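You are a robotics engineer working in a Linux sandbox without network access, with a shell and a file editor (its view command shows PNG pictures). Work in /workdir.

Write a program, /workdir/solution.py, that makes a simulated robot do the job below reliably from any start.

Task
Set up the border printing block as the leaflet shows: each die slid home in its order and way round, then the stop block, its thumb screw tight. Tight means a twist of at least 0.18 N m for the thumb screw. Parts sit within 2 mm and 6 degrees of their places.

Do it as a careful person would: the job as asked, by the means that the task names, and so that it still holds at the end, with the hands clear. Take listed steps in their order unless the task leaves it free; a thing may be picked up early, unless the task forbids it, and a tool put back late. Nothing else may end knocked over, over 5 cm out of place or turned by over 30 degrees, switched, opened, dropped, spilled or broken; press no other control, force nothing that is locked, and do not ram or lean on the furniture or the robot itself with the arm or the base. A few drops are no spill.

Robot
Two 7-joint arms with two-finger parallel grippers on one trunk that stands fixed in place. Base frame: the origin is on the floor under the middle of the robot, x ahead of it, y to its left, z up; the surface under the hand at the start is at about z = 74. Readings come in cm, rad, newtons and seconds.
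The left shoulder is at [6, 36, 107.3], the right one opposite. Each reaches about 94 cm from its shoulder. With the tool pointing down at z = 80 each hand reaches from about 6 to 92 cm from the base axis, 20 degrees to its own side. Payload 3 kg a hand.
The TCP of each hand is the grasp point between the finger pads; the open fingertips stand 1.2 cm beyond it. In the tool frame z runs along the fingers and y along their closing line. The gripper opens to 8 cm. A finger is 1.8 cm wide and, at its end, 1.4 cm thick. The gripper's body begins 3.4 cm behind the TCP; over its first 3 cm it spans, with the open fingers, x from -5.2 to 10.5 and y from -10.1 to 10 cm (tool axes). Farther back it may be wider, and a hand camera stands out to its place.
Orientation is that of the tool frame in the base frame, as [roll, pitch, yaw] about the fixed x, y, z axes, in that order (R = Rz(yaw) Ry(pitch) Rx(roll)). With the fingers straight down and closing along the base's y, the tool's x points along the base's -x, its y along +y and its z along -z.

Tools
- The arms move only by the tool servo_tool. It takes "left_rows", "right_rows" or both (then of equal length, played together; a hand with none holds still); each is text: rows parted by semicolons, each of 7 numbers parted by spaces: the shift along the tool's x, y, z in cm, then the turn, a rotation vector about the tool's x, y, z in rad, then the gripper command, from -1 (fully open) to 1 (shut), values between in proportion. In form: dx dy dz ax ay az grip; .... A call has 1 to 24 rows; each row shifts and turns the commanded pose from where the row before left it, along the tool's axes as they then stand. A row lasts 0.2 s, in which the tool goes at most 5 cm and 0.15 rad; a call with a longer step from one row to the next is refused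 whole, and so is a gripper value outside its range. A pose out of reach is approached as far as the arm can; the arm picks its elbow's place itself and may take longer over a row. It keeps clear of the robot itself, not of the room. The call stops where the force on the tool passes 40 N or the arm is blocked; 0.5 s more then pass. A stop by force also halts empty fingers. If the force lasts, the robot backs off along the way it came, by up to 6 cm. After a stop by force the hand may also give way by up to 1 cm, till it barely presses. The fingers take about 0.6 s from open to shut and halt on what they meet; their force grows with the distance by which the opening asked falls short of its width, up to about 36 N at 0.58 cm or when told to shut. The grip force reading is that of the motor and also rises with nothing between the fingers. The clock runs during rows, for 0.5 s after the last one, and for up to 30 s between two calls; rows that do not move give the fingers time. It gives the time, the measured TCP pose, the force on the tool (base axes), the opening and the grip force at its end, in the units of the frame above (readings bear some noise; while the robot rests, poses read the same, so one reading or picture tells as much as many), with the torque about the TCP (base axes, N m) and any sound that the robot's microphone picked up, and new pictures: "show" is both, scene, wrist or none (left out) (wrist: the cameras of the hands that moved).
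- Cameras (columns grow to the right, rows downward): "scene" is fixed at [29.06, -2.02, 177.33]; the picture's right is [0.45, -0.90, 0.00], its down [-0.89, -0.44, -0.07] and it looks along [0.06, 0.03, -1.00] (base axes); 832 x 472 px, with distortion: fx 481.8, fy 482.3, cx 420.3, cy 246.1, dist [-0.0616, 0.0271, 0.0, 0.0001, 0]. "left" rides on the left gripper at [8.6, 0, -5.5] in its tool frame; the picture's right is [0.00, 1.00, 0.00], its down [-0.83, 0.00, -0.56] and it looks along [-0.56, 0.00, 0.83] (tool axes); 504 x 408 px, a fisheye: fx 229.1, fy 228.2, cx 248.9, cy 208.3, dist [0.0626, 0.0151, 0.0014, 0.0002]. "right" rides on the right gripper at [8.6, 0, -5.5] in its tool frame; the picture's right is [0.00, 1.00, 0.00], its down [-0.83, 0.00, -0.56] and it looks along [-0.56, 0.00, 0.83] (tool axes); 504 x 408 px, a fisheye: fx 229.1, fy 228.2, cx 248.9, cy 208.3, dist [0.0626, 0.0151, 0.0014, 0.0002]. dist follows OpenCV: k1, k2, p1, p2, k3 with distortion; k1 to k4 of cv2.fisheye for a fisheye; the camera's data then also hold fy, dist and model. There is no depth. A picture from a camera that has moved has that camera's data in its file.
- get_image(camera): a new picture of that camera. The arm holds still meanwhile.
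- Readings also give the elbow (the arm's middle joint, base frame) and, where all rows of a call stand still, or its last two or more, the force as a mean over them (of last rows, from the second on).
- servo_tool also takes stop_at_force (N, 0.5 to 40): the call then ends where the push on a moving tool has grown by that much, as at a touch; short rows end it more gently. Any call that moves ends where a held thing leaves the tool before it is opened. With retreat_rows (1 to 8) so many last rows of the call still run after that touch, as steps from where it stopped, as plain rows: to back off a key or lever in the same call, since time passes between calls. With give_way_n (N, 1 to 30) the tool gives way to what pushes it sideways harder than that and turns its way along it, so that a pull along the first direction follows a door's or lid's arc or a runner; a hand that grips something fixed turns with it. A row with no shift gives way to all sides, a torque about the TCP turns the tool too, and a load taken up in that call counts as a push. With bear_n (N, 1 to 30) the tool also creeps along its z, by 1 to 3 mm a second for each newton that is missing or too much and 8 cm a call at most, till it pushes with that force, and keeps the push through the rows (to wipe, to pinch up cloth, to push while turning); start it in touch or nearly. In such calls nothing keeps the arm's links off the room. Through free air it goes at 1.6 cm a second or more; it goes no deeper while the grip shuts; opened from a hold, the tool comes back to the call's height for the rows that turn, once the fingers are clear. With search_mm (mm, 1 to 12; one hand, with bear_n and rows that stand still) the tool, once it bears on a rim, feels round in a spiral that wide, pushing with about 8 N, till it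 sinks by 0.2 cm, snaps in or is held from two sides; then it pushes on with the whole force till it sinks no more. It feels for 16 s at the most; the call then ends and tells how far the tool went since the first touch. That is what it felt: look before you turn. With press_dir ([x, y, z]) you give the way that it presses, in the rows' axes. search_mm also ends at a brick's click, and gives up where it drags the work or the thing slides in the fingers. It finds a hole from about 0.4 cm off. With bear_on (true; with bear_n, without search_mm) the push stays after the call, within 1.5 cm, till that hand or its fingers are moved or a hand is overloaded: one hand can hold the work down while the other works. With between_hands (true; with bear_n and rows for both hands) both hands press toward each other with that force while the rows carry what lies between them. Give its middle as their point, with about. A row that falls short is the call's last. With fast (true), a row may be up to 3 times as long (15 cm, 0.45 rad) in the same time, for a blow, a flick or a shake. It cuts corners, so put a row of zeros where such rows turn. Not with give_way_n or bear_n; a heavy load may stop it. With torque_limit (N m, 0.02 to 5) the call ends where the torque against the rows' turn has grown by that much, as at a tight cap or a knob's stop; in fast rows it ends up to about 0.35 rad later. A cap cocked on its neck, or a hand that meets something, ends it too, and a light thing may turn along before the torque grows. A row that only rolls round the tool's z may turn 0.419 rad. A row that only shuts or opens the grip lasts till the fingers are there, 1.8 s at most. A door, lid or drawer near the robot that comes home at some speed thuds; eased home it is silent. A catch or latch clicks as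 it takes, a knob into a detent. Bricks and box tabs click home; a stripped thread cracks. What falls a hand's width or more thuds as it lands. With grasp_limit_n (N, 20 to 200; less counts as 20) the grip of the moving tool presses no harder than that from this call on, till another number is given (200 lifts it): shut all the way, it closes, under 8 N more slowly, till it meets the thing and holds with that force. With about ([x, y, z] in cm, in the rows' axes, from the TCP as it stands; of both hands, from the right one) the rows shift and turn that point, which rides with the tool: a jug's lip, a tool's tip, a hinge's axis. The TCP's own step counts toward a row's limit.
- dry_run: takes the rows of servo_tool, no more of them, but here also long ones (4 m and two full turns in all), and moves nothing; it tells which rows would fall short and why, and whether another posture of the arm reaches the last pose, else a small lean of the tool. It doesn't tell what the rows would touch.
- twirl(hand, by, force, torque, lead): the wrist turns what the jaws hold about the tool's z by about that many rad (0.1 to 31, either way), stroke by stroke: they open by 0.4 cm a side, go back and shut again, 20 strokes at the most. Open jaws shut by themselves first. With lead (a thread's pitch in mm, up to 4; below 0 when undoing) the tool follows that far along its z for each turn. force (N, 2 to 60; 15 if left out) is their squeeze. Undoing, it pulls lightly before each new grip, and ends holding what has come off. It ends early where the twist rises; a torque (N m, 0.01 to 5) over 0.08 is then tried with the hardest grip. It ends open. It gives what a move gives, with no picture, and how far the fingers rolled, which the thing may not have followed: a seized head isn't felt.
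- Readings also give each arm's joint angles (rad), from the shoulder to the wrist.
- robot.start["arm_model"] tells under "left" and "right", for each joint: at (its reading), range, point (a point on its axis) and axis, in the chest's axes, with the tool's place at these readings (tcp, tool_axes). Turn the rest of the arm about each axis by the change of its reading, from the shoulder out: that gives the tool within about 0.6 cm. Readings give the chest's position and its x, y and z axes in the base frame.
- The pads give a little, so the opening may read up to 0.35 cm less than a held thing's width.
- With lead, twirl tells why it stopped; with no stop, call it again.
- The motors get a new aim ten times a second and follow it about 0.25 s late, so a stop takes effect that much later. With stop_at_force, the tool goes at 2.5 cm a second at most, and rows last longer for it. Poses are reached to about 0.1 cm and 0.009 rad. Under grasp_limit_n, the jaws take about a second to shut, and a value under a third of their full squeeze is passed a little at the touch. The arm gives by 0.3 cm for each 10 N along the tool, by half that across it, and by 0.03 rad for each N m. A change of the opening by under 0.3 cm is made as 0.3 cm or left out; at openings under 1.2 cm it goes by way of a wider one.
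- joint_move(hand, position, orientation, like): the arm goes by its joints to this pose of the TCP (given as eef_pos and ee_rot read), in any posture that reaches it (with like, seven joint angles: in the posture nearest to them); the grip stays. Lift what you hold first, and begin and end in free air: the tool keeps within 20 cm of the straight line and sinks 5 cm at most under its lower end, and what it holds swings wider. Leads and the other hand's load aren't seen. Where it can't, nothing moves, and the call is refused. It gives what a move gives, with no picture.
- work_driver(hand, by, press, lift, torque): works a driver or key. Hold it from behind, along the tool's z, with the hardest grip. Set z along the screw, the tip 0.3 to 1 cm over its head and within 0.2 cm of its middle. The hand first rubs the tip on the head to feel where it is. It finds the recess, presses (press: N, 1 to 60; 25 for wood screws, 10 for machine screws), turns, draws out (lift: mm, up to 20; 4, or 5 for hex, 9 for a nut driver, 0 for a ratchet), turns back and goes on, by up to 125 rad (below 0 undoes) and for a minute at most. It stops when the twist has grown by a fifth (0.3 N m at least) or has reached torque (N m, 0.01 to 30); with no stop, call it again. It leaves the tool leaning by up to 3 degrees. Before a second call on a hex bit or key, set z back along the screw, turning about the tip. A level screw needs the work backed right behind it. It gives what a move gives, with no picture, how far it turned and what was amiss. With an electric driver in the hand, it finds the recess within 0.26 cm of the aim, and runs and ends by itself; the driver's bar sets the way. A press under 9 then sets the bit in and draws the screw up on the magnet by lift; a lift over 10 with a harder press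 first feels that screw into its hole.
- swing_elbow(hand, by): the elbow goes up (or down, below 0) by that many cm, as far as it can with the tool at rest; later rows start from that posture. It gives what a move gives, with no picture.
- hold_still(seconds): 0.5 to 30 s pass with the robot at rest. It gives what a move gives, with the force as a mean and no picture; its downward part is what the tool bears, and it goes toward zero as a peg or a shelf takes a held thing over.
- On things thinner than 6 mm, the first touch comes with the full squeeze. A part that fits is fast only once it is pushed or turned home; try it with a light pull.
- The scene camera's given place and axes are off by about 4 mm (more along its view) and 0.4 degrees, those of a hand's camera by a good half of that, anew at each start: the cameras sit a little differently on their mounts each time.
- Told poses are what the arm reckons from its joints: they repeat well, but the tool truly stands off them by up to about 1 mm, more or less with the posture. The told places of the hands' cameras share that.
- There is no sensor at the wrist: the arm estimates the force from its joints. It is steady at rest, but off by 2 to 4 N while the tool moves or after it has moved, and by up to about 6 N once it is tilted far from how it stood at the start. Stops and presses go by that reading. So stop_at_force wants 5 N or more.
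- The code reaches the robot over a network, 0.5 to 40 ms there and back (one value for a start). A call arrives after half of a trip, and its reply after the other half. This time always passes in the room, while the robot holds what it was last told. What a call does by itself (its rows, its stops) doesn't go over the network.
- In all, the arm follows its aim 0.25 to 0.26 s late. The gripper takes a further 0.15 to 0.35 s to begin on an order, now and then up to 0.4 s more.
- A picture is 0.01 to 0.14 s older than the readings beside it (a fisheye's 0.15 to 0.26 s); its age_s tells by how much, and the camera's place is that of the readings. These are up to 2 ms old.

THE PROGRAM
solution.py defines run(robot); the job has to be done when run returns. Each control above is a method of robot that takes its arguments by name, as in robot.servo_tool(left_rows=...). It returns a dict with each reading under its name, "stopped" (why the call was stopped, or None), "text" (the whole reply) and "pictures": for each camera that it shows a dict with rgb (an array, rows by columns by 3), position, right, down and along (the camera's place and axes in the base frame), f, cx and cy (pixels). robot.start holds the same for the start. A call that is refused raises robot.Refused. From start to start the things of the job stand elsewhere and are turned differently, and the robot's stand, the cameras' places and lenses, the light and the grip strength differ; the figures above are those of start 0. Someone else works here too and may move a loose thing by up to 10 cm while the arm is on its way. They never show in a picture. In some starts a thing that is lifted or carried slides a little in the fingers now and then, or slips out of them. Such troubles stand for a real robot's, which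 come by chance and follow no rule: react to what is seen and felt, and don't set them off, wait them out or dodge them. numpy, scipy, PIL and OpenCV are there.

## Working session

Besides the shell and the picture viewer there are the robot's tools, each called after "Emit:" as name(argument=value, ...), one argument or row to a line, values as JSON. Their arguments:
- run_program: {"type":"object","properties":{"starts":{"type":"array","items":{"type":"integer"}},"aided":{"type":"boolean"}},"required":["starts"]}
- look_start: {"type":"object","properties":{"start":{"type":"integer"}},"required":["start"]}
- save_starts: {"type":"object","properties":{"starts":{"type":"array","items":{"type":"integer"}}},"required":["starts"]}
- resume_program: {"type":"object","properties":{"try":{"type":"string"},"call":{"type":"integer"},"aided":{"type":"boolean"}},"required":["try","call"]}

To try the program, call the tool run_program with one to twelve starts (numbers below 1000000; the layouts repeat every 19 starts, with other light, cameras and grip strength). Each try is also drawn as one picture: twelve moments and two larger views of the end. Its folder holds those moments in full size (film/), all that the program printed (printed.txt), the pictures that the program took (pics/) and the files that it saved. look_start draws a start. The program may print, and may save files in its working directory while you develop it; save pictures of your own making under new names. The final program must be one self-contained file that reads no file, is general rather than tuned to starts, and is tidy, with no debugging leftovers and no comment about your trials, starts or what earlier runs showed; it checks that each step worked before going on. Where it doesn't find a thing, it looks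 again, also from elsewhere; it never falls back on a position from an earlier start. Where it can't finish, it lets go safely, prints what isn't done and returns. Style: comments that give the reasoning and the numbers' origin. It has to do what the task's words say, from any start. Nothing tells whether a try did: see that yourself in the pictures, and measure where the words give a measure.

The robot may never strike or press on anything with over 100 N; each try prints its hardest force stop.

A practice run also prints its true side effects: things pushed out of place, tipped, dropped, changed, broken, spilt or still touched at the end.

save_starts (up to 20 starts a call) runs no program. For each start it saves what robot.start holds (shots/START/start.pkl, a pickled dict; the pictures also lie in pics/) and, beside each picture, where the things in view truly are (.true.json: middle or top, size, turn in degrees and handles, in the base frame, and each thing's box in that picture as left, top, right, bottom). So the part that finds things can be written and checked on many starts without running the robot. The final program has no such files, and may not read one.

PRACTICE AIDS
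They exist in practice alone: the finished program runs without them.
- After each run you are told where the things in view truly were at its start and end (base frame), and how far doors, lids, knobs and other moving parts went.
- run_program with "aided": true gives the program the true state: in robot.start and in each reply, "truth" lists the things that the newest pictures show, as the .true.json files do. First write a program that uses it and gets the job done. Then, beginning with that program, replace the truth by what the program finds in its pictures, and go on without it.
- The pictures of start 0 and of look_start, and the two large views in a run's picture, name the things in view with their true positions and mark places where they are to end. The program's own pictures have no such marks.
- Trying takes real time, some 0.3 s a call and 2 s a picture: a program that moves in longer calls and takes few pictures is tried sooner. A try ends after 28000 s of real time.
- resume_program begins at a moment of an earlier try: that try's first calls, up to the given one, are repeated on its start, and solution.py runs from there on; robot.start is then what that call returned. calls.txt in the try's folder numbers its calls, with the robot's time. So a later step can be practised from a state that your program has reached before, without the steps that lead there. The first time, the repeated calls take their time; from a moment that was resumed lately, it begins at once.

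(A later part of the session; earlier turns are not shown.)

```bash
cd /workdir; ls; ls dev; wc -l dev/p*.py; cat runs/027_start76/dev.txt | cut -c1-220 | head -120
```

```text
dev
pics
runs
shots
solution.py
start0
b0.pkl
b1.pkl
base.py
big.pkl
build.sh
chaos.py
col.pkl
col.py
data.py
ed.py
ex1.py
ex2.py
ex3.py
ex4.py
fit0.py
geo.py
lab.py
meas1.py
meas2.py
mont.py
motif.py
motif2.py
off.py
p0_head.py
p1_shapes.py
p2_vision.py
p3_motion.py
p4_job.py
parts.pkl
sum.sh
t1.py
t10.py
t11.py
t12.py
t13.py
t2.py
t3.py
t4.py
t5.py
t6.py
t7.py
t8.py
t9.py
tail.py
tops.pkl
v1.py
v2.py
     9 dev/p0_head.py
   305 dev/p1_shapes.py
   624 dev/p2_vision.py
   246 dev/p3_motion.py
   828 dev/p4_job.py
  2012 total
[17 43] track_holder v8 holder [49.29, 1.27, 74.36] [-89.9, -0.0, 0.0] ERR [-0.21, 0.3, -0.45] yaw -90.0 tilt 0 c 0.73 e 0.43 (1.3s)
[21 48] track_holder v9 holder [49.28, 0.87, 74.39] [-89.9, 0.0, 0.0] ERR [-0.22, -0.11, -0.42] yaw -90.0 tilt 0 c 0.82 e 0.43 (1.1s)
[25 54] track_holder v10 holder [49.63, 0.71, 74.45] [-89.8, 0.1, -0.0] ERR [0.13, -0.27, -0.36] yaw -90.0 tilt 0 c 0.74 e 0.33 (1.2s)
[25 54] calibrate [0.297, 0.053, -0.411, -0.003, -0.001, -0.001] (4.0s)
[31 66] track_holder v11 holder [49.45, 1.29, 74.76] [-90.5, 0.1, -0.0] ERR [-0.05, 0.31, -0.05] yaw -90.0 tilt 0 c 0.76 e 0.32 (1.1s)
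[35 71] track_holder v12 holder [49.38, 1.05, 74.77] [-90.6, 0.1, -0.0] ERR [-0.12, 0.07, -0.04] yaw -90.0 tilt 0 c 0.81 e 0.39 (1.3s)
[39 76] track_holder v13 holder [49.55, 1.06, 74.73] [-90.5, 0.1, 0.1] ERR [0.05, 0.09, -0.08] yaw -90.0 tilt 0 c 0.80 e 0.37 (1.5s)
[39 76] calibrate [-0.116, 0.077, 0.004, -0.001, 0.0, 0.0] (4.2s)
[44 85] PRINT The leaflet shows: lotus, fish, elephant, leaf, sun
[44 85] spot v0 lotus [48.44, -21.33, 74.82] [139.9, 0.0, -0.0] ERR [0.14, 0.17, 0.02] yaw 141.0 tilt 0 1.03 (20.5s)
[44 85] spot v0 fish [41.11, 16.73, 74.84] [-113.8, 0.0, 0.0] ERR [0.21, 0.03, 0.04] yaw -114.0 tilt 0 1.09 (18.3s)
[44 85] spot v0 elephant [39.82, -26.12, 74.8] [4.2, -0.0, 0.0] ERR [0.12, 0.28, 0.0] yaw 4.0 tilt 0 1.00 (14.9s)
[44 85] spot v0 leaf [39.43, 1.4, 74.84] [-128.9, 0.0, 0.0] ERR [0.23, 0.1, 0.04] yaw -129.0 tilt 0 1.04 (13.6s)
[44 85] spot v0 sun [48.2, 25.8, 74.84] [95.7, -0.0, -0.0] ERR [0.2, 0.0, -0.01] yaw 96.0 tilt 0 0.93 (11.4s)
[44 85] spot v0 stop [63.45, -24.95, 75.54] [-121.9, -7.2, -10.2] ERR [0.15, 0.05, 0.04] yaw -121.0 tilt 15 0.84 (5.5s)
[44 85] spot v0 screw [38.79, 8.48, 76.11] [81.6, 90.0, -6.2] ERR [0.19, 0.08, 0.01] yaw -86.0 tilt 90 0.63 (19.8s)
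[45 85] plan lotus right direct True cost 0.0 open 5.2 tool [48.44, -21.33, 77.37] [139.9, 0.0, 180.0] (0.1s)
[49 118] track v15 True lotus [48.37, -21.37, 74.8] [139.8, -0.0, -0.0] ERR [0.07, 0.13, 0.0] yaw 141.0 tilt 0 1.17 (1.4s)
[50 118] plan lotus right direct True cost 0.0 open 5.2 tool [48.37, -21.37, 77.35] [139.8, -0.0, 180.0] (0.0s)
[53 123] track v16 True lotus [48.37, -21.39, 74.8] [139.9, -0.0, -0.0] ERR [0.07, 0.11, -0.0] yaw 141.0 tilt 0 1.21 (2.0s)
[54 123] plan lotus right direct True cost 0.0 open 5.2 tool [48.37, -21.39, 77.35] [139.9, -0.0, 180.0] (0.0s)
[57 133] grip lotus 2.74 at [48.33, -21.42, 77.33] (0.0s)
[59 136] check_grasp v17 [-0.04, 0.01, 2.5] [-0.1, 0.4, -179.9] m 1.06 e 0.34 lotus ERR [0.04, 0.09, -0.08] yaw 140.0 tilt 0 (0.8s)
[62 142] check_grasp v18 [-0.0, 0.01, 2.48] [-0.0, 0.7, -179.9] m 1.13 e 0.35 lotus ERR [0.01, 0.01, -0.03] yaw -91.0 tilt 0 (0.6s)
[62 142] track_holder v18 holder [49.59, 1.06, 74.81] [-90.6, 0.2, -0.0] ERR [0.09, 0.08, -0.0] yaw -90.0 tilt 0 c 0.87 e 0.36 (0.2s)
[64 145] check_grasp v19 [-0.03, 0.01, 2.48] [-0.0, 0.8, 179.9] m 1.05 e 0.30 lotus ERR [0.06, 0.08, -0.03] yaw -90.0 tilt 1 (0.9s)
[64 145] track_holder v19 holder [49.6, 0.96, 74.81] [-90.5, 0.1, 0.0] ERR [0.1, -0.01, -0.0] yaw -90.0 tilt 0 c 0.74 e 0.28 (0.2s)
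[69 156] grip lotus 2.74 at [49.51, -7.23, 79.03] (0.0s)
[70 156] check_grasp v20 [0.21, 0.0, 2.68] [0.1, 1.0, 179.8] m 1.00 e 0.25 lotus ERR [0.01, -0.11, 0.05] yaw -91.0 tilt 0 (0.9s)
[70 156] track_holder v20 holder [49.61, 0.94, 74.81] [-90.5, 0.1, -0.0] ERR [0.11, -0.03, -0.0] yaw -90.0 tilt 0 c 0.67 e 0.26 (0.2s)
[73 162] check_grasp v21 [0.2, -0.0, 2.67] [0.0, 1.4, 179.8] m 0.95 e 0.23 lotus ERR [-0.02, -0.03, 0.03] yaw -90.0 tilt 0 (0.7s)
[73 162] track_holder v21 holder [49.57, 0.99, 74.81] [-90.5, 0.0, 0.0] ERR [0.07, 0.02, -0.0] yaw -90.0 tilt 0 c 0.73 e 0.25 (0.7s)
[77 171] check_grasp v22 [0.2, 0.01, 2.7] [-0.0, 1.8, 179.9] m 0.94 e 0.23 lotus ERR [-0.01, -0.09, 0.02] yaw -90.0 tilt 0 (0.6s)
[77 171] track_holder v22 holder [49.52, 1.06, 74.8] [-90.4, 0.1, -0.0] ERR [0.02, 0.08, -0.01] yaw -90.0 tilt 0 c 0.77 e 0.35 (0.8s)
[81 180] check_grasp v23 [0.16, 0.02, 2.72] [0.0, 2.1, 179.9] m 0.92 e 0.21 lotus ERR [-0.02, -0.04, 0.01] yaw -90.0 tilt 0 (0.7s)
[81 180] track_holder v23 holder [49.47, 1.08, 74.8] [-90.5, 0.2, -0.0] ERR [-0.02, 0.1, -0.01] yaw -90.0 tilt 0 c 0.68 e 0.36 (0.8s)
[84 187] check_grasp v24 [0.18, 0.02, 2.72] [0.0, 2.0, 180.0] m 0.89 e 0.21 lotus ERR [-0.01, -0.03, -0.02] yaw -91.0 tilt 0 (0.4s)
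[84 187] track_holder v24 holder [49.5, 1.13, 74.79] [-90.7, 0.0, -0.0] ERR [-0.1, 0.15, -0.02] yaw -90.0 tilt 0 c 0.61 e 0.30 (0.5s)
[92 200] track_holder v25 holder [49.51, 1.43, 74.8] [-91.0, 0.1, -0.0] ERR [-0.09, 0.15, -0.01] yaw -90.0 tilt 0 c 0.79 e 0.41 (0.8s)
[92 200] track v25 True lotus [49.66, 10.44, 76.22] [-90.7, 0.1, -0.0] ERR [0.06, 0.14, 0.02] yaw -90.0 tilt 0 1.23 (1.8s)
[92 200] inspect lotus [-0.01, -0.0, 0.0] 0.4 (1.8s)
[95 207] plan fish left direct True cost 0.4 open 5.2 tool [41.11, 16.73, 77.39] [66.2, -0.0, 180.0] (0.1s)
[98 211] JOINTS servo_tool left [1.967, -0.471, -1.6, 2.667, -0.848, 0.646, -0.016]
[99 211] track v26 True fish [40.94, 16.71, 74.8] [-114.3, 0.0, -0.0] ERR [0.04, 0.01, 0.0] yaw -114.0 tilt 0 1.28 (0.9s)
[100 211] plan fish left direct True cost 0.0 open 5.2 tool [40.94, 16.71, 77.35] [65.7, -0.0, -180.0] (0.0s)
[103 215] track v27 True fish [40.95, 16.72, 74.8] [-113.6, -0.0, -0.0] ERR [0.05, 0.02, 0.0] yaw -114.0 tilt 0 1.32 (1.8s)
[104 215] plan fish left direct True cost 0.0 open 5.2 tool [40.95, 16.72, 77.35] [66.4, 0.0, -180.0] (0.0s)
[107 224] JOINTS servo_tool left [2.367, -0.724, -2.107, 2.559, -1.342, 0.632, -0.562]
[107 224] grip fish 2.74 at [40.94, 16.74, 77.35] (0.0s)
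[109 228] check_grasp v28 [-0.0, 0.07, 2.43] [-179.9, 0.1, -179.8] m 1.28 e 0.34 fish ERR [0.05, 0.03, 0.0] yaw -114.0 tilt 0 (0.6s)
[112 232] check_grasp v29 [-0.03, 0.04, 2.44] [-179.8, 0.3, -179.8] m 1.19 e 0.37 fish ERR [-0.0, 0.03, 0.08] yaw -92.0 tilt 0 (0.7s)
[112 232] track_holder v29 holder [49.61, 1.31, 74.8] [-90.5, 0.0, -0.0] ERR [0.01, 0.04, -0.01] yaw -90.0 tilt 0 c 0.79 e 0.46 (0.2s)
[114 235] check_grasp v30 [-0.07, 0.06, 2.45] [-179.8, 0.1, -179.9] m 1.11 e 0.28 fish ERR [0.03, -0.05, -0.0] yaw -90.0 tilt 0 (0.8s)
[114 235] track_holder v30 holder [49.64, 1.32, 74.81] [-90.4, -0.0, 0.0] ERR [0.04, 0.04, -0.0] yaw -90.0 tilt 0 c 0.76 e 0.37 (0.2s)
[116 240] JOINTS servo_tool left [2.857, -1.286, -1.913, 1.868, -1.381, 1.166, -0.08]
[120 247] grip fish 2.74 at [49.57, -6.87, 78.98] (0.0s)
[121 247] check_grasp v31 [0.02, 0.05, 2.67] [-179.9, 1.1, -179.9] m 1.14 e 0.31 fish ERR [0.02, 0.07, 0.11] yaw -90.0 tilt 0 (0.5s)
[121 247] track_holder v31 holder [49.63, 1.3, 74.81] [-90.4, -0.0, 0.0] ERR [0.03, 0.03, -0.0] yaw -90.0 tilt 0 c 0.74 e 0.35 (0.2s)
[125 255] check_grasp v32 [-0.01, 0.03, 2.7] [-179.9, 0.9, -180.0] m 1.14 e 0.28 fish ERR [0.03, 0.06, 0.1] yaw -90.0 tilt 0 (0.7s)
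[125 255] track_holder v32 holder [49.6, 1.33, 74.81] [-90.4, 0.1, 0.0] ERR [0.1, 0.05, -0.0] yaw -91.0 tilt 0 c 0.75 e 0.32 (1.0s)
[126 259] JOINTS servo_tool left [2.761, -1.276, -1.909, 1.953, -1.405, 1.152, -0.087]
[129 264] check_grasp v33 [0.01, 0.05, 2.66] [-179.9, 1.0, -180.0] m 1.14 e 0.30 fish ERR [0.01, 0.08, 0.11] yaw -90.0 tilt 0 (0.8s)
[129 264] track_holder v33 holder [49.61, 1.33, 74.81] [-90.5, -0.0, 0.0] ERR [0.11, 0.06, -0.0] yaw -91.0 tilt 0 c 0.74 e 0.40 (1.1s)
[132 272] check_grasp v34 [0.01, 0.02, 2.65] [-179.8, 0.9, -179.9] m 1.15 e 0.28 fish ERR [0.07, 0.01, 0.11] yaw -90.0 tilt 0 (0.6s)
[132 272] track_holder v34 holder [49.63, 1.35, 74.81] [-90.5, -0.1, -0.0] ERR [0.03, 0.08, 0.0] yaw -90.0 tilt 0 c 0.75 e 0.32 (0.9s)
[135 280] JOINTS servo_tool left [2.463, -1.208, -1.901, 2.182, -1.436, 1.101, -0.169]
[140 286] track_holder v35 holder [49.64, 1.51, 74.81] [-90.4, -0.0, 0.0] ERR [0.04, 0.03, -0.0] yaw -90.0 tilt 0 c 0.85 e 0.41 (1.4s)
[140 286] track v35 True fish [49.69, 7.28, 76.21] [-90.0, -0.0, -0.0] ERR [0.09, -0.02, 0.01] yaw -90.0 tilt 0 1.29 (2.8s)
[140 286] inspect fish [0.04, 0.01, 0.0] 0.4 (2.9s)
[143 293] plan elephant right direct True cost 0.8 open 5.2 tool [39.82, -26.12, 77.35] [4.2, -0.0, -180.0] (0.1s)
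[147 298] track v36 True elephant [39.81, -26.32, 74.8] [3.3, -0.0, -0.0] ERR [0.11, 0.08, -0.0] yaw 4.0 tilt 0 1.21 (1.4s)
[148 298] plan elephant right direct True cost 0.4 open 5.2 tool [39.8, -26.31, 77.35] [3.3, -0.0, 180.0] (0.0s)
[151 302] track v37 True elephant [39.8, -26.34, 74.8] [3.2, -0.1, -0.0] ERR [0.09, 0.06, -0.0] yaw 4.0 tilt 0 1.10 (1.8s)
[152 302] plan elephant right direct True cost 0.4 open 5.2 tool [39.79, -26.34, 77.35] [3.2, -0.1, 180.0] (0.0s)
[155 312] grip elephant 2.74 at [39.82, -26.31, 77.31] (0.0s)
[157 315] check_grasp v38 [-0.01, 0.01, 2.43] [0.1, -1.1, 179.9] m 1.12 e 0.32 elephant ERR [0.11, -0.01, 0.05] yaw 4.0 tilt 0 (0.6s)
[160 320] check_grasp v39 [0.02, -0.01, 2.42] [0.1, 1.5, 179.9] m 1.15 e 0.34 elephant ERR [-0.01, -0.01, -0.04] yaw -90.0 tilt 1 (0.7s)
[160 320] track_holder v39 holder [49.79, 1.46, 74.81] [-91.6, 0.1, 0.0] ERR [0.19, -0.02, -0.0] yaw -90.0 tilt 0 c 0.87 e 0.37 (0.3s)
[162 323] check_grasp v40 [0.01, -0.02, 2.43] [0.1, 1.8, 179.8] m 1.08 e 0.29 elephant ERR [0.09, 0.05, -0.01] yaw -91.0 tilt 2 (0.8s)
[162 323] track_holder v40 holder [49.72, 1.45, 74.81] [-91.0, 0.0, 0.0] ERR [0.12, -0.02, -0.0] yaw -90.0 tilt 0 c 0.79 e 0.31 (0.4s)
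[167 334] grip elephant 2.74 at [49.57, -6.73, 78.99] (0.0s)
[168 334] check_grasp v41 [0.11, 0.01, 2.68] [0.1, 0.8, -179.9] m 1.03 e 0.25 elephant ERR [0.07, -0.02, 0.01] yaw -91.0 tilt 0 (0.6s)
[168 334] track_holder v41 holder [49.68, 1.46, 74.81] [-91.0, 0.0, 0.0] ERR [0.08, -0.02, -0.0] yaw -90.0 tilt 0 c 0.71 e 0.28 (0.3s)
[172 342] check_grasp v42 [0.07, 0.01, 2.72] [0.0, 1.2, 179.9] m 1.01 e 0.25 elephant ERR [-0.01, -0.06, -0.05] yaw -91.0 tilt 0 (0.6s)
[172 342] track_holder v42 holder [49.67, 1.41, 74.8] [-90.9, 0.1, -0.0] ERR [0.07, -0.07, -0.01] yaw -90.0 tilt 0 c 0.81 e 0.33 (0.8s)
[175 349] check_grasp v43 [0.11, -0.01, 2.67] [-0.0, 1.3, -179.9] m 1.01 e 0.25 elephant ERR [0.06, -0.03, 0.01] yaw -91.0 tilt 0 (0.7s)
[175 349] track_holder v43 holder [49.65, 1.45, 74.8] [-90.8, 0.1, 0.0] ERR [0.05, -0.02, -0.01] yaw -90.0 tilt 0 c 0.81 e 0.34 (0.8s)
[184 365] track_holder v44 holder [49.66, 1.7, 74.8] [-91.1, 0.1, -0.0] ERR [0.06, 0.12, -0.01] yaw -90.0 tilt 0 c 0.82 e 0.41 (1.1s)
[184 365] track v44 True elephant [49.72, 4.3, 76.21] [-91.4, 0.1, -0.0] ERR [0.12, 0.1, 0.01] yaw -91.0 tilt 0 1.04 (2.0s)
[184 365] inspect elephant [0.02, 0.01, 0.01] 0.3 (2.1s)
[185 365] plan leaf right direct True cost 0.0 open 5.2 tool [39.43, 1.4, 77.39] [-128.9, 0.0, -180.0] (0.0s)
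[189 369] track v45 True leaf [39.25, 1.4, 74.8] [-129.7, -0.0, 0.0] ERR [0.05, 0.1, -0.0] yaw -129.0 tilt 0 1.27 (0.8s)
[190 369] plan leaf right direct True cost 0.0 open 5.2 tool [39.25, 1.4, 77.35] [-129.7, -0.0, -180.0] (0.0s)
[193 374] track v46 True leaf [39.25, 1.4, 74.79] [-129.4, -0.0, 0.0] ERR [0.06, 0.1, -0.01] yaw -129.0 tilt 0 1.25 (1.4s)
[194 374] plan leaf right direct True cost 0.0 open 5.2 tool [39.26, 1.41, 77.34] [-129.4, -0.0, -180.0] (0.0s)
[197 382] grip leaf 2.74 at [39.26, 1.44, 77.28] (0.0s)
[199 386] check_grasp v47 [0.16, 0.02, 2.47] [0.1, 1.8, 179.9] m 1.20 e 0.30 leaf ERR [-0.02, 0.04, -0.04] yaw -129.0 tilt 0 (0.6s)
[202 389] check_grasp v48 [0.12, -0.0, 2.47] [0.1, 1.7, 180.0] m 1.19 e 0.35 leaf ERR [0.0, 0.02, -0.05] yaw -91.0 tilt 2 (0.6s)
[202 389] track_holder v48 holder [49.74, 1.66, 74.8] [-91.1, 0.1, 0.0] ERR [0.14, 0.08, -0.01] yaw -90.0 tilt 0 c 0.89 e 0.34 (0.3s)
[204 392] check_grasp v49 [0.12, 0.01, 2.44] [0.0, 1.7, 180.0] m 1.11 e 0.27 leaf ERR [0.08, 0.04, -0.01] yaw -91.0 tilt 2 (0.5s)
[204 392] track_holder v49 holder [49.74, 1.53, 74.81] [-91.0, 0.1, 0.0] ERR [0.14, -0.04, -0.0] yaw -90.0 tilt 0 c 0.73 e 0.31 (0.3s)
[210 404] grip leaf 2.74 at [49.56, -6.67, 79.01] (0.0s)
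[211 404] check_grasp v50 [0.24, 0.01, 2.65] [-0.1, 2.2, -179.9] m 1.08 e 0.22 leaf ERR [0.05, -0.16, 0.05] yaw -91.0 tilt 0 (0.5s)
[211 404] track_holder v50 holder [49.73, 1.51, 74.81] [-91.0, 0.1, -0.0] ERR [0.13, -0.07, -0.0] yaw -90.0 tilt 0 c 0.71 e 0.31 (0.2s)
[215 412] check_grasp v51 [0.06, -0.0, 2.7] [-0.1, 1.2, -179.9] m 1.05 e 0.23 leaf ERR [-0.0, -0.01, 0.06] yaw -91.0 tilt 0 (0.6s)
[215 412] track_holder v51 holder [49.74, 1.68, 74.8] [-90.6, 0.1, 0.0] ERR [0.04, 0.1, -0.01] yaw -90.0 tilt 0 c 0.81 e 0.28 (0.7s)
[218 419] check_grasp v52 [0.06, -0.0, 2.71] [-0.0, 1.4, -180.0] m 0.96 e 0.23 leaf ERR [0.01, 0.01, 0.06] yaw -91.0 tilt 0 (0.6s)
[218 419] track_holder v52 holder [49.7, 1.66, 74.8] [-90.7, 0.1, 0.0] ERR [0.0, 0.08, -0.01] yaw -90.0 tilt 0 c 0.80 e 0.32 (0.7s)
[226 431] track_holder v53 holder [49.73, 1.81, 74.8] [-90.8, 0.1, 0.0] ERR [0.03, 0.04, -0.01] yaw -90.0 tilt 0 c 0.84 e 0.42 (0.6s)
[226 431] track v53 True leaf [49.73, 1.24, 76.21] [-91.0, 0.1, -0.0] ERR [0.03, 0.04, 0.01] yaw -90.0 tilt 0 1.15 (1.8s)
[226 431] inspect leaf [0.01, 0.01, 0.01] 0.1 (1.9s)
[229 438] plan sun left direct True cost 0.4 open 5.2 tool [48.2, 25.8, 77.39] [95.7, -0.0, 180.0] (0.1s)
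[232 442] JOINTS servo_tool left [1.806, -0.93, -1.658, 2.512, -1.213, 1.021, 0.449]
[233 442] track v54 True sun [48.01, 25.83, 74.8] [-84.3, -0.0, -0.0] ERR [0.01, 0.03, -0.05] yaw 96.0 tilt 0 1.09 (1.3s)
[234 442] plan sun left direct True cost 0.0 open 5.2 tool [48.01, 25.83, 77.35] [95.7, 0.0, -180.0] (0.1s)
[237 447] track v55 True sun [48.01, 25.86, 74.8] [-84.4, 0.0, -0.0] ERR [0.01, 0.06, -0.05] yaw 96.0 tilt 0 1.02 (1.9s)
[238 447] plan sun left direct True cost 0.0 open 5.2 tool [48.01, 25.86, 77.35] [95.6, -0.0, -180.0] (0.1s)
[241 456] JOINTS servo_tool left [1.967, -1.093, -1.944, 2.449, -1.51, 0.974, -0.319]
[241 456] grip sun 2.74 at [48.04, 25.84, 77.3] (0.0s)
[243 460] check_grasp v56 [0.01, 0.05, 2.48] [-179.7, -0.4, -179.9] m 1.01 e 0.33 sun ERR [0.09, -0.02, -0.03] yaw 94.0 tilt 0 (0.6s)
```

```bash
cd /workdir; cat dev/p0_head.py dev/p3_motion.py
```

```text
"""Sets up the border printing block."""
import collections
import functools
import itertools

import cv2
import numpy as np
from scipy import ndimage
from scipy.spatial.transform import Rotation


# --------------------------------------------------------------------------------------------------
# Moving
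# --------------------------------------------------------------------------------------------------

CARRY_Z = MAT_Z + 8.7       # a part hangs up to 3.5 cm under the TCP, and the filled holder is 4.3 high
HIGH_Z = 104.5              # the fingertips pass over the leaflet, which is 26.5 cm high


class Mishap(Exception):
    """A step did not work out; the job goes on from a fresh look."""


def facing(yaw):
    """The tool pointing down, its camera looking toward this heading."""
    return turn(EZ, yaw) @ DOWN


class Arm:
    def __init__(self, name, start):
        self.name, self.side = name, 1 if name == "left" else -1
        self.shoulder = np.array([6, 36 * self.side, 107.3])
        self.park = Pose((34, 50 * self.side, HIGH_Z), facing(-55 * self.side))     # watching the work
        self.opening = 8.0          # as asked; 0 is a full squeeze
        self.holds = None           # name of the part between the fingers ...
        self.grasp = None           # ... its pose in the tool frame ...
        self.grip_width = None      # ... and the opening that it gave
        self.read(start)
        self.easy_joints = self.joints

    def read(self, reply):
        if reply.get(self.name + "_eef_pos") is not None:
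            R = Rotation.from_euler("xyz", reply[self.name + "_ee_rot"]).as_matrix()
            self.tool, self.width = Pose(reply[self.name + "_eef_pos"], R), reply[self.name + "_width"]
            self.joints = np.array(reply[self.name + "_joint angles"])

    def parked(self):
        return np.linalg.norm(self.tool.p - self.park.p) < 1

    def shape(self):
        return hand_shape(round(float(self.width), 1))

    def easy_yaw(self, point):
        """The tool's yaw with the last joint in the middle of its range (from the arm's model)."""
        return heading(point - self.shoulder) - 45 * self.side

    def split(self, pose):
        """An orientation as a lean from straight down and a yaw, the yaw counted as the wrist turns."""
        z = pose.R[:, 2]
        lean = unit(np.cross(-EZ, z)) * angle(-EZ, z)
        easy = self.easy_yaw(pose.p)
        return lean, easy + (heading(-(turn(-lean, 1) @ pose.R)[:, 0]) - easy + 180) % 360 - 180

    def strain(self, pose):
        """0 for an easy pose, more toward the arm's limits, infinite beyond them.

        The last joint turns 164 degrees each way, and the elbow can add a few. The wrist lies 20.7 cm
        behind the TCP and gets 80.6 cm from the shoulder.
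        """
        twist = abs(self.split(pose)[1] - self.easy_yaw(pose.p))
        stretch = np.linalg.norm(pose((0, 0, -20.7)) - self.shoulder)
        across = -pose.p[1] * self.side
        if twist > 170 or stretch > 79.5 or across > 27:
            return np.inf
        return (max(twist - 110, 0) / 30 + max(stretch - 70, 0) / 6 + max(36 - stretch, 0) / 8
                + max(across - 10, 0) / 15)

    def line(self, a, b, step, turn_step=7.8, ease=False):
        """Poses from a to b, at most step cm and turn_step degrees apart (a row takes 5 and 8.6)."""
        (lean_a, yaw_a), (lean_b, yaw_b) = self.split(a), self.split(b)
        rows = max(np.linalg.norm(b.p - a.p) / step, (abs(yaw_b - yaw_a) + np.linalg.norm(lean_b - lean_a)) / turn_step)
        speeds = np.ones(max(int(np.ceil(rows)), 1))
        if ease:
            speeds = np.r_[0.3, 0.65, speeds, 0.65, 0.3]
        return [Pose(a.p + (b.p - a.p) * t, turn(lean_a + (lean_b - lean_a) * t, 1) @ facing(yaw_a + (yaw_b - yaw_a) * t))
                for t in np.cumsum(speeds) / speeds.sum()]

    def through(self, goals, *args, **kwargs):
        return [pose for a, b in zip([self.tool] + goals, goals) for pose in self.line(a, b, *args, **kwargs)]

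    def rows(self, poses):
        """Rows are relative. They count from the measured pose, so that the arm's errors don't add up."""
        steps = [a.inv() @ b for a, b in zip([self.tool] + poses, poses)]
        return "; ".join(" ".join("%.5f" % v for v in (*s.p, *rotvec(s.R), 1 - self.opening / 4)) for s in steps)


class Workplace:
    """The robot, and what it knows of the things before it."""

    def __init__(self, robot):
        self.robot = robot
        self.arms = [Arm(name, robot.start) for name in ("left", "right")]
        self.things = {}
        self.mounts = {arm.name: np.zeros(6) for arm in self.arms}

    def other(self, arm):
        return self.arms[arm is self.arms[0]]

    def note(self, reply):
        """Takes in the readings of a call, and raises a Mishap if a part has left the fingers."""
        for arm in self.arms:
            arm.read(reply)
            if arm.holds:
                self.things[arm.holds] = arm.tool @ arm.grasp
        stopped = reply.get("stopped") or ""
        for arm in self.arms:
            said = "left the tool" in stopped and f"{self.other(arm).name} hand" not in stopped
            if arm.holds and (said or arm.width < 0.5 * arm.grip_width):
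                name, arm.holds = arm.holds, None
                pose = self.things[name]        # it is looked for right under where it was
                self.things[name] = standing(SHAPES[name], np.r_[pose.p[:2], MAT_Z], pose.R)
                raise Mishap(f"the {name} slipped out")
        return stopped

    def play(self, paths, **options):
        """Runs {arm: poses}, and two still rows so that a picture after it is sharp. Gives why it stopped."""
        count = max(len(poses) for poses in paths.values()) + 2
        for first in range(0, count, 24):
            rows = {arm.name + "_rows": arm.rows((poses + poses[-1:] * count)[first:min(first + 24, count)])
                    for arm, poses in paths.items()}
            stopped = self.note(self.robot.servo_tool(**rows, **options))
            if stopped:
                return stopped
        return None

    def move(self, arm, *goals, step=3.5):
        """Straight lines through free air."""
        stopped = self.play({arm: arm.through(list(goals), step, ease=True)})
        if stopped:
            raise Mishap(f"the {arm.name} arm was stopped: {stopped}")

    def creep(self, arm, goal, step=0.45, force=8):
        """A straight line that ends at a touch; the force reading is off by up to 4 N. True if it touched."""
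        return bool(self.play({arm: arm.through([goal], step, 2, ease=True)}, stop_at_force=force))

    def settle(self, arm, goal):
        """Goes to a pose nearby and takes out what the joints' friction leaves of the way."""
        if not self.creep(arm, goal, 0.3) and np.linalg.norm(goal.p - arm.tool.p) > 0.04:
            self.creep(arm, goal, 0.3)

    def fingers(self, arm, opening):
        arm.opening = float(np.clip(opening, 0, 8))
        self.note(self.robot.servo_tool(**{arm.name + "_rows": arm.rows([arm.tool])}))

    def look(self, arm):
        picture = self.robot.get_image(camera=arm.name)["pictures"][arm.name]
        return View(picture, arm.name, [(a.shape(), a.tool) for a in self.arms], self.mounts, self.things)

    def clearance(self, arm, tool, opening, skip=()):
        """The room (cm) that the hand has in this pose, beyond a margin for what is not known exactly."""
        hand, other = hand_shape(round(opening, 1)), self.other(arm)
        local = np.vstack([hand.edge, hand.face])
        if arm.holds and arm.holds not in skip:
            local = np.vstack([local, arm.grasp(SHAPES[arm.holds].edge)])
        points, margin = tool(local), np.where(local[:, 2] > -1.6, 0.1, 0.4)
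        room = (points[:, 2] - ground_height(self.things["mat"], points) - margin).min()
        obstacles = [(SHAPES[n], pose, 0.4 if n == "leaflet" else 0) for n, pose in self.things.items()
                     if n not in ("mat", arm.holds, *skip)]
        if "hand" not in skip:
            obstacles.append((other.shape(), other.tool, 1))
        for shape, pose, extra in obstacles:
            q = pose.inv()(points)
            near = ((q > shape.low - 3) & (q < shape.high + 3)).all(1)
            if near.any():
                room = min(room, (shape.distance(q[near]) - margin[near] - extra).min())
        return room

    def reaches(self, arm, *goals):
        """Whether the arm itself says that it gets through these poses."""
        poses = arm.through(list(goals), 100, 80)
        try:
            reply = self.robot.dry_run(**{arm.name + "_rows": arm.rows(poses)})
        except self.robot.Refused:
            return False
        return not reply.get(arm.name + " hand would fall short")

    def route(self, arm, goal):
        """A way to a pose in free air, round the leaflet and the other hand; None if there is none."""
        start, opening = arm.tool, max(arm.opening, arm.width)
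        inward = unit((self.things["mat"].p - EX * 8 - goal.p) * (1, 1, 0))
        away = -self.things["leaflet"].R[:, 1]
        routes = [[goal]]
        for shift in (4 * EZ, 6 * away, 6 * away + 5 * EZ, 12 * away + 8 * EZ, 12 * inward + 8 * EZ):
            routes += [[goal.moved(shift), goal], [start.moved(shift), goal],
                       [start.moved(shift), goal.moved(shift), goal]]
        routes.append([Pose((*p.p[:2], HIGH_Z + 4), p.R) for p in (start, goal)] + [goal])
        least = min(0.3, *(self.clearance(arm, pose, opening) - 0.1 for pose in (start, goal)))
        for route in routes:
            if (all(self.clearance(arm, pose, opening) > least for pose in arm.through(route, 2.5))
                    and self.reaches(arm, *route)):
                return route
        return None

    def travel(self, arm, goal):
        """Goes to a pose in free air; by way of the parking place if the arm's posture bars the way."""
        route = self.route(arm, goal)
        if route is None:
            self.park(arm)
            route = self.route(arm, goal)
        if route is None:
            raise Mishap(f"the {arm.name} hand has no free way")
        self.move(arm, *route)

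    def rise(self, arm):
        """Draws the tool back along the fingers, clear of what is between them, and up to carrying height."""
        back = arm.tool @ Pose(-2.5 * EZ)
        if arm.tool.p[2] < CARRY_Z - 0.3 or np.linalg.norm(arm.tool.p - self.other(arm).tool.p) < 5:
            self.move(arm, back, back.moved(EZ * max(CARRY_Z - back.p[2], 0)), step=2)

    def park(self, arm):
        """Takes the hand to its own side, and the arm out of a posture that is near the joints' ends."""
        if not arm.parked():
            self.rise(arm)
            route = self.route(arm, arm.park)
            if route:
                self.move(arm, *route)
            else:       # as high as it gets, since a move by the joints may sink by 5 cm
                self.move(arm, arm.tool.moved(EZ * max(HIGH_Z + 4 - arm.tool.p[2], 0)))
        if not arm.parked() or np.abs(arm.joints - arm.easy_joints)[[0, 2]].max() > 1.2:
            angles = Rotation.from_matrix(arm.park.R).as_euler("xyz")
            self.note(self.robot.joint_move(hand=arm.name, position=arm.park.p.tolist(),
                                            orientation=angles.tolist(), like=arm.easy_joints.tolist()))

    def visit(self, arm, goal):
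        """Travels to a pose with the other arm out of the way."""
        self.park(self.other(arm))
        self.travel(arm, goal)

    def look_at(self, point, height, yaws=None, arms=None):
        """Takes a picture of a point from about this height above it, with the first of the yaws that suits."""
        found = []
        for arm in arms or self.arms:
            choice = yaws or arm.easy_yaw(point) + np.array([0, 45, -45, 90, -90])
            for (rank, yaw), back in itertools.product(enumerate(choice), (0, 4, 8)):
                R = facing(yaw)
                pose = Pose(point + EZ * height + (R[:, 0] + unit((arm.shoulder - point) * (1, 1, 0)) / 2) * back, R)
                cost = arm.strain(pose) + 0.5 * rank + back / 5 + 0.4 * arm.parked()
                found.append((cost, arm, pose))
        for cost, arm, pose in sorted(found, key=lambda f: f[0]):
            if cost < np.inf and self.clearance(arm, pose, 8, ["hand"]) > 0.5:
                self.park(self.other(arm))
                if self.reaches(arm, pose):
                    self.travel(arm, pose)
                    return self.look(arm)
        raise Mishap("there is no place to look from")
```

```bash
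cd /workdir; cat runs/027_start76/dev.txt | cut -c1-220 | grep -n -i "stop\|PRINT" | tail -60
```

```text
9:[44 85] PRINT The leaflet shows: lotus, fish, elephant, leaf, sun
15:[44 85] spot v0 stop [63.45, -24.95, 75.54] [-121.9, -7.2, -10.2] ERR [0.15, 0.05, 0.04] yaw -121.0 tilt 15 0.84 (5.5s)
135:[270 506] plan stop right direct True cost 0.4 open 6.2 tool [63.67, -24.93, 76.52] [-121.9, -7.2, 169.8] (0.1s)
136:[274 510] track v62 True stop [63.9, -24.95, 75.28] [-118.2, -5.3, -8.6] ERR [0.1, 0.05, -0.12] yaw -118.0 tilt 13 0.85 (0.8s)
137:[275 510] plan stop right direct True cost 1.2 open 6.2 tool [63.95, -25.19, 76.36] [-120.4, 9.5, 171.3] (0.1s)
138:[278 515] track v63 True stop [63.92, -24.92, 75.24] [-118.0, -4.5, -9.4] ERR [0.12, 0.08, -0.16] yaw -118.0 tilt 13 0.81 (0.8s)
139:[279 515] plan stop right direct True cost 1.2 open 6.2 tool [63.98, -25.18, 76.31] [-120.4, 10.3, 170.5] (0.0s)
140:[282 523] grip stop 3.70 at [63.97, -25.18, 76.26] (0.0s)
141:[284 527] check_grasp v64 [0.01, 0.01, 0.91] [0.4, 15.3, -179.9] m 0.64 e 0.38 stop ERR [0.04, 0.05, 0.01] yaw -118.0 tilt 11 (0.7s)
142:[287 531] check_grasp v65 [-0.03, 0.03, 0.87] [0.1, 16.1, 180.0] m 0.78 e 0.30 stop ERR [0.02, 0.01, 0.04] yaw -90.0 tilt 1 (0.6s)
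144:[289 534] check_grasp v66 [0.02, 0.01, 0.86] [0.1, 15.8, -180.0] m 0.74 e 0.33 stop ERR [0.02, -0.05, 0.07] yaw -90.0 tilt 0 (0.7s)
146:[296 549] STOPPED servo_tool stopped in row 6 (right hand): the force on the tool changed by as much as was asked; the  [[0.7, 1.7, 0.2], 4.11, [1.0, -0.4, 0.8], 3.7]
147:[300 558] STOPPED servo_tool stopped in row 9 (right hand): the force on the tool changed by as much as was asked; the  [[0.8, 1.3, 0.3], 4.11, [1.0, -0.2, 0.8], 3.7]
148:[304 566] STOPPED servo_tool stopped in row 8 (right hand): the force on the tool changed by as much as was asked; the  [[1.0, 1.6, 0.4], 4.11, [0.8, -0.8, 0.3], 3.7]
149:[308 574] STOPPED servo_tool stopped in row 8 (right hand): the force on the tool changed by as much as was asked; the  [[1.0, 1.6, 0.4], 4.11, [1.0, 0.0, -0.6], 3.7]
150:[309 577] PRINT Trouble: the stop does not go down into the bay
151:[315 588] STOPPED servo_tool stopped in row 14 (right hand): the force on the tool changed by as much as was asked; the [[0.9, 1.9, -0.3], 4.11, [0.6, -0.3, 0.3], 3.7]
154:[318 593] plan stop right direct True cost 0.0 open 6.2 tool [42.08, -17.89, 76.59] [-108.5, 0.3, -179.8] (0.0s)
155:[322 597] track v67 True stop [42.28, -17.67, 75.55] [-107.9, -0.0, -0.0] ERR [0.08, 0.03, 0.05] yaw -108.0 tilt 0 0.86 (0.8s)
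156:[323 597] plan stop right direct True cost 0.0 open 6.2 tool [42.28, -17.67, 76.55] [-107.9, -0.0, 180.0] (0.0s)
157:[326 601] track v68 True stop [42.21, -17.69, 75.55] [-108.2, 0.0, -0.0] ERR [0.01, 0.01, 0.05] yaw -108.0 tilt 0 0.78 (1.1s)
158:[327 601] plan stop right direct True cost 0.0 open 6.2 tool [42.21, -17.69, 76.55] [-108.2, 0.0, 180.0] (0.0s)
159:[330 610] grip stop 3.70 at [42.26, -17.67, 76.52] (0.0s)
160:[332 614] check_grasp v69 [-0.02, 0.02, 1.01] [0.2, -1.6, -180.0] m 0.79 e 0.36 stop ERR [0.01, 0.07, -0.02] yaw -108.0 tilt 0 (0.6s)
161:[335 617] check_grasp v70 [0.02, 0.0, 0.99] [-0.1, -1.8, 180.0] m 0.80 e 0.30 stop ERR [0.03, 0.11, -0.05] yaw -90.0 tilt 2 (0.7s)
163:[337 620] check_grasp v71 [0.04, 0.03, 0.96] [-0.1, -1.6, 179.9] m 0.56 e 0.32 stop ERR [-0.02, 0.03, 0.02] yaw -91.0 tilt 2 (0.6s)
165:[343 633] grip stop 3.70 at [49.56, -6.68, 78.15] (0.0s)
166:[344 633] check_grasp v72 [0.01, 0.02, 1.19] [0.1, -1.7, 180.0] m 0.57 e 0.33 stop ERR [-0.07, 0.0, -0.04] yaw -91.0 tilt 0 (0.6s)
169:[352 644] track v73 True stop [49.5, -6.04, 76.93] [-91.0, 0.1, -0.0] ERR [-0.0, 0.06, 0.03] yaw -91.0 tilt 0 0.59 (1.7s)
170:[352 644] inspect stop [-0.05, -0.01, -0.01] 0.1 (1.7s)
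195:[417 757] STOPPED servo_tool stopped in row 10 (right hand): the force on the tool changed by as much as was asked; the [[0.1, 1.0, 0.9], 2.52, [0.6, -0.2, 1.5], 2.44]
207:[445 1018] STOPPED twirl the twist at the wrist rose to the torque asked for [[-0.8, 0.9, 1.6], 5.59, [0.5, -0.2, 1.0], 3.96]
210:[450 1057] STOPPED twirl the twist at the wrist rose to the torque asked for [[-0.3, 2.4, 1.3], 5.59, [-0.3, -0.2, 2.2], 4.0]
218:[474 1096] check_all lotus [-0.01, -0.01, 0.01] 0.5 fish [0.03, 0.01, 0.0] 0.1 elephant [0.07, 0.02, 0.01] 0.5 leaf [0.11, -0.01, -0.01] 0.6 sun [0.14, -0.01, -0.01] 0.3 stop [0.12, -0.03, -0.01] 0.5 screw [0.07, 0.02, -
219:[476 1103] PRINT The block is set up.
220:[476 1103] PRINT clock 1102.6 calls 476 views 88
```

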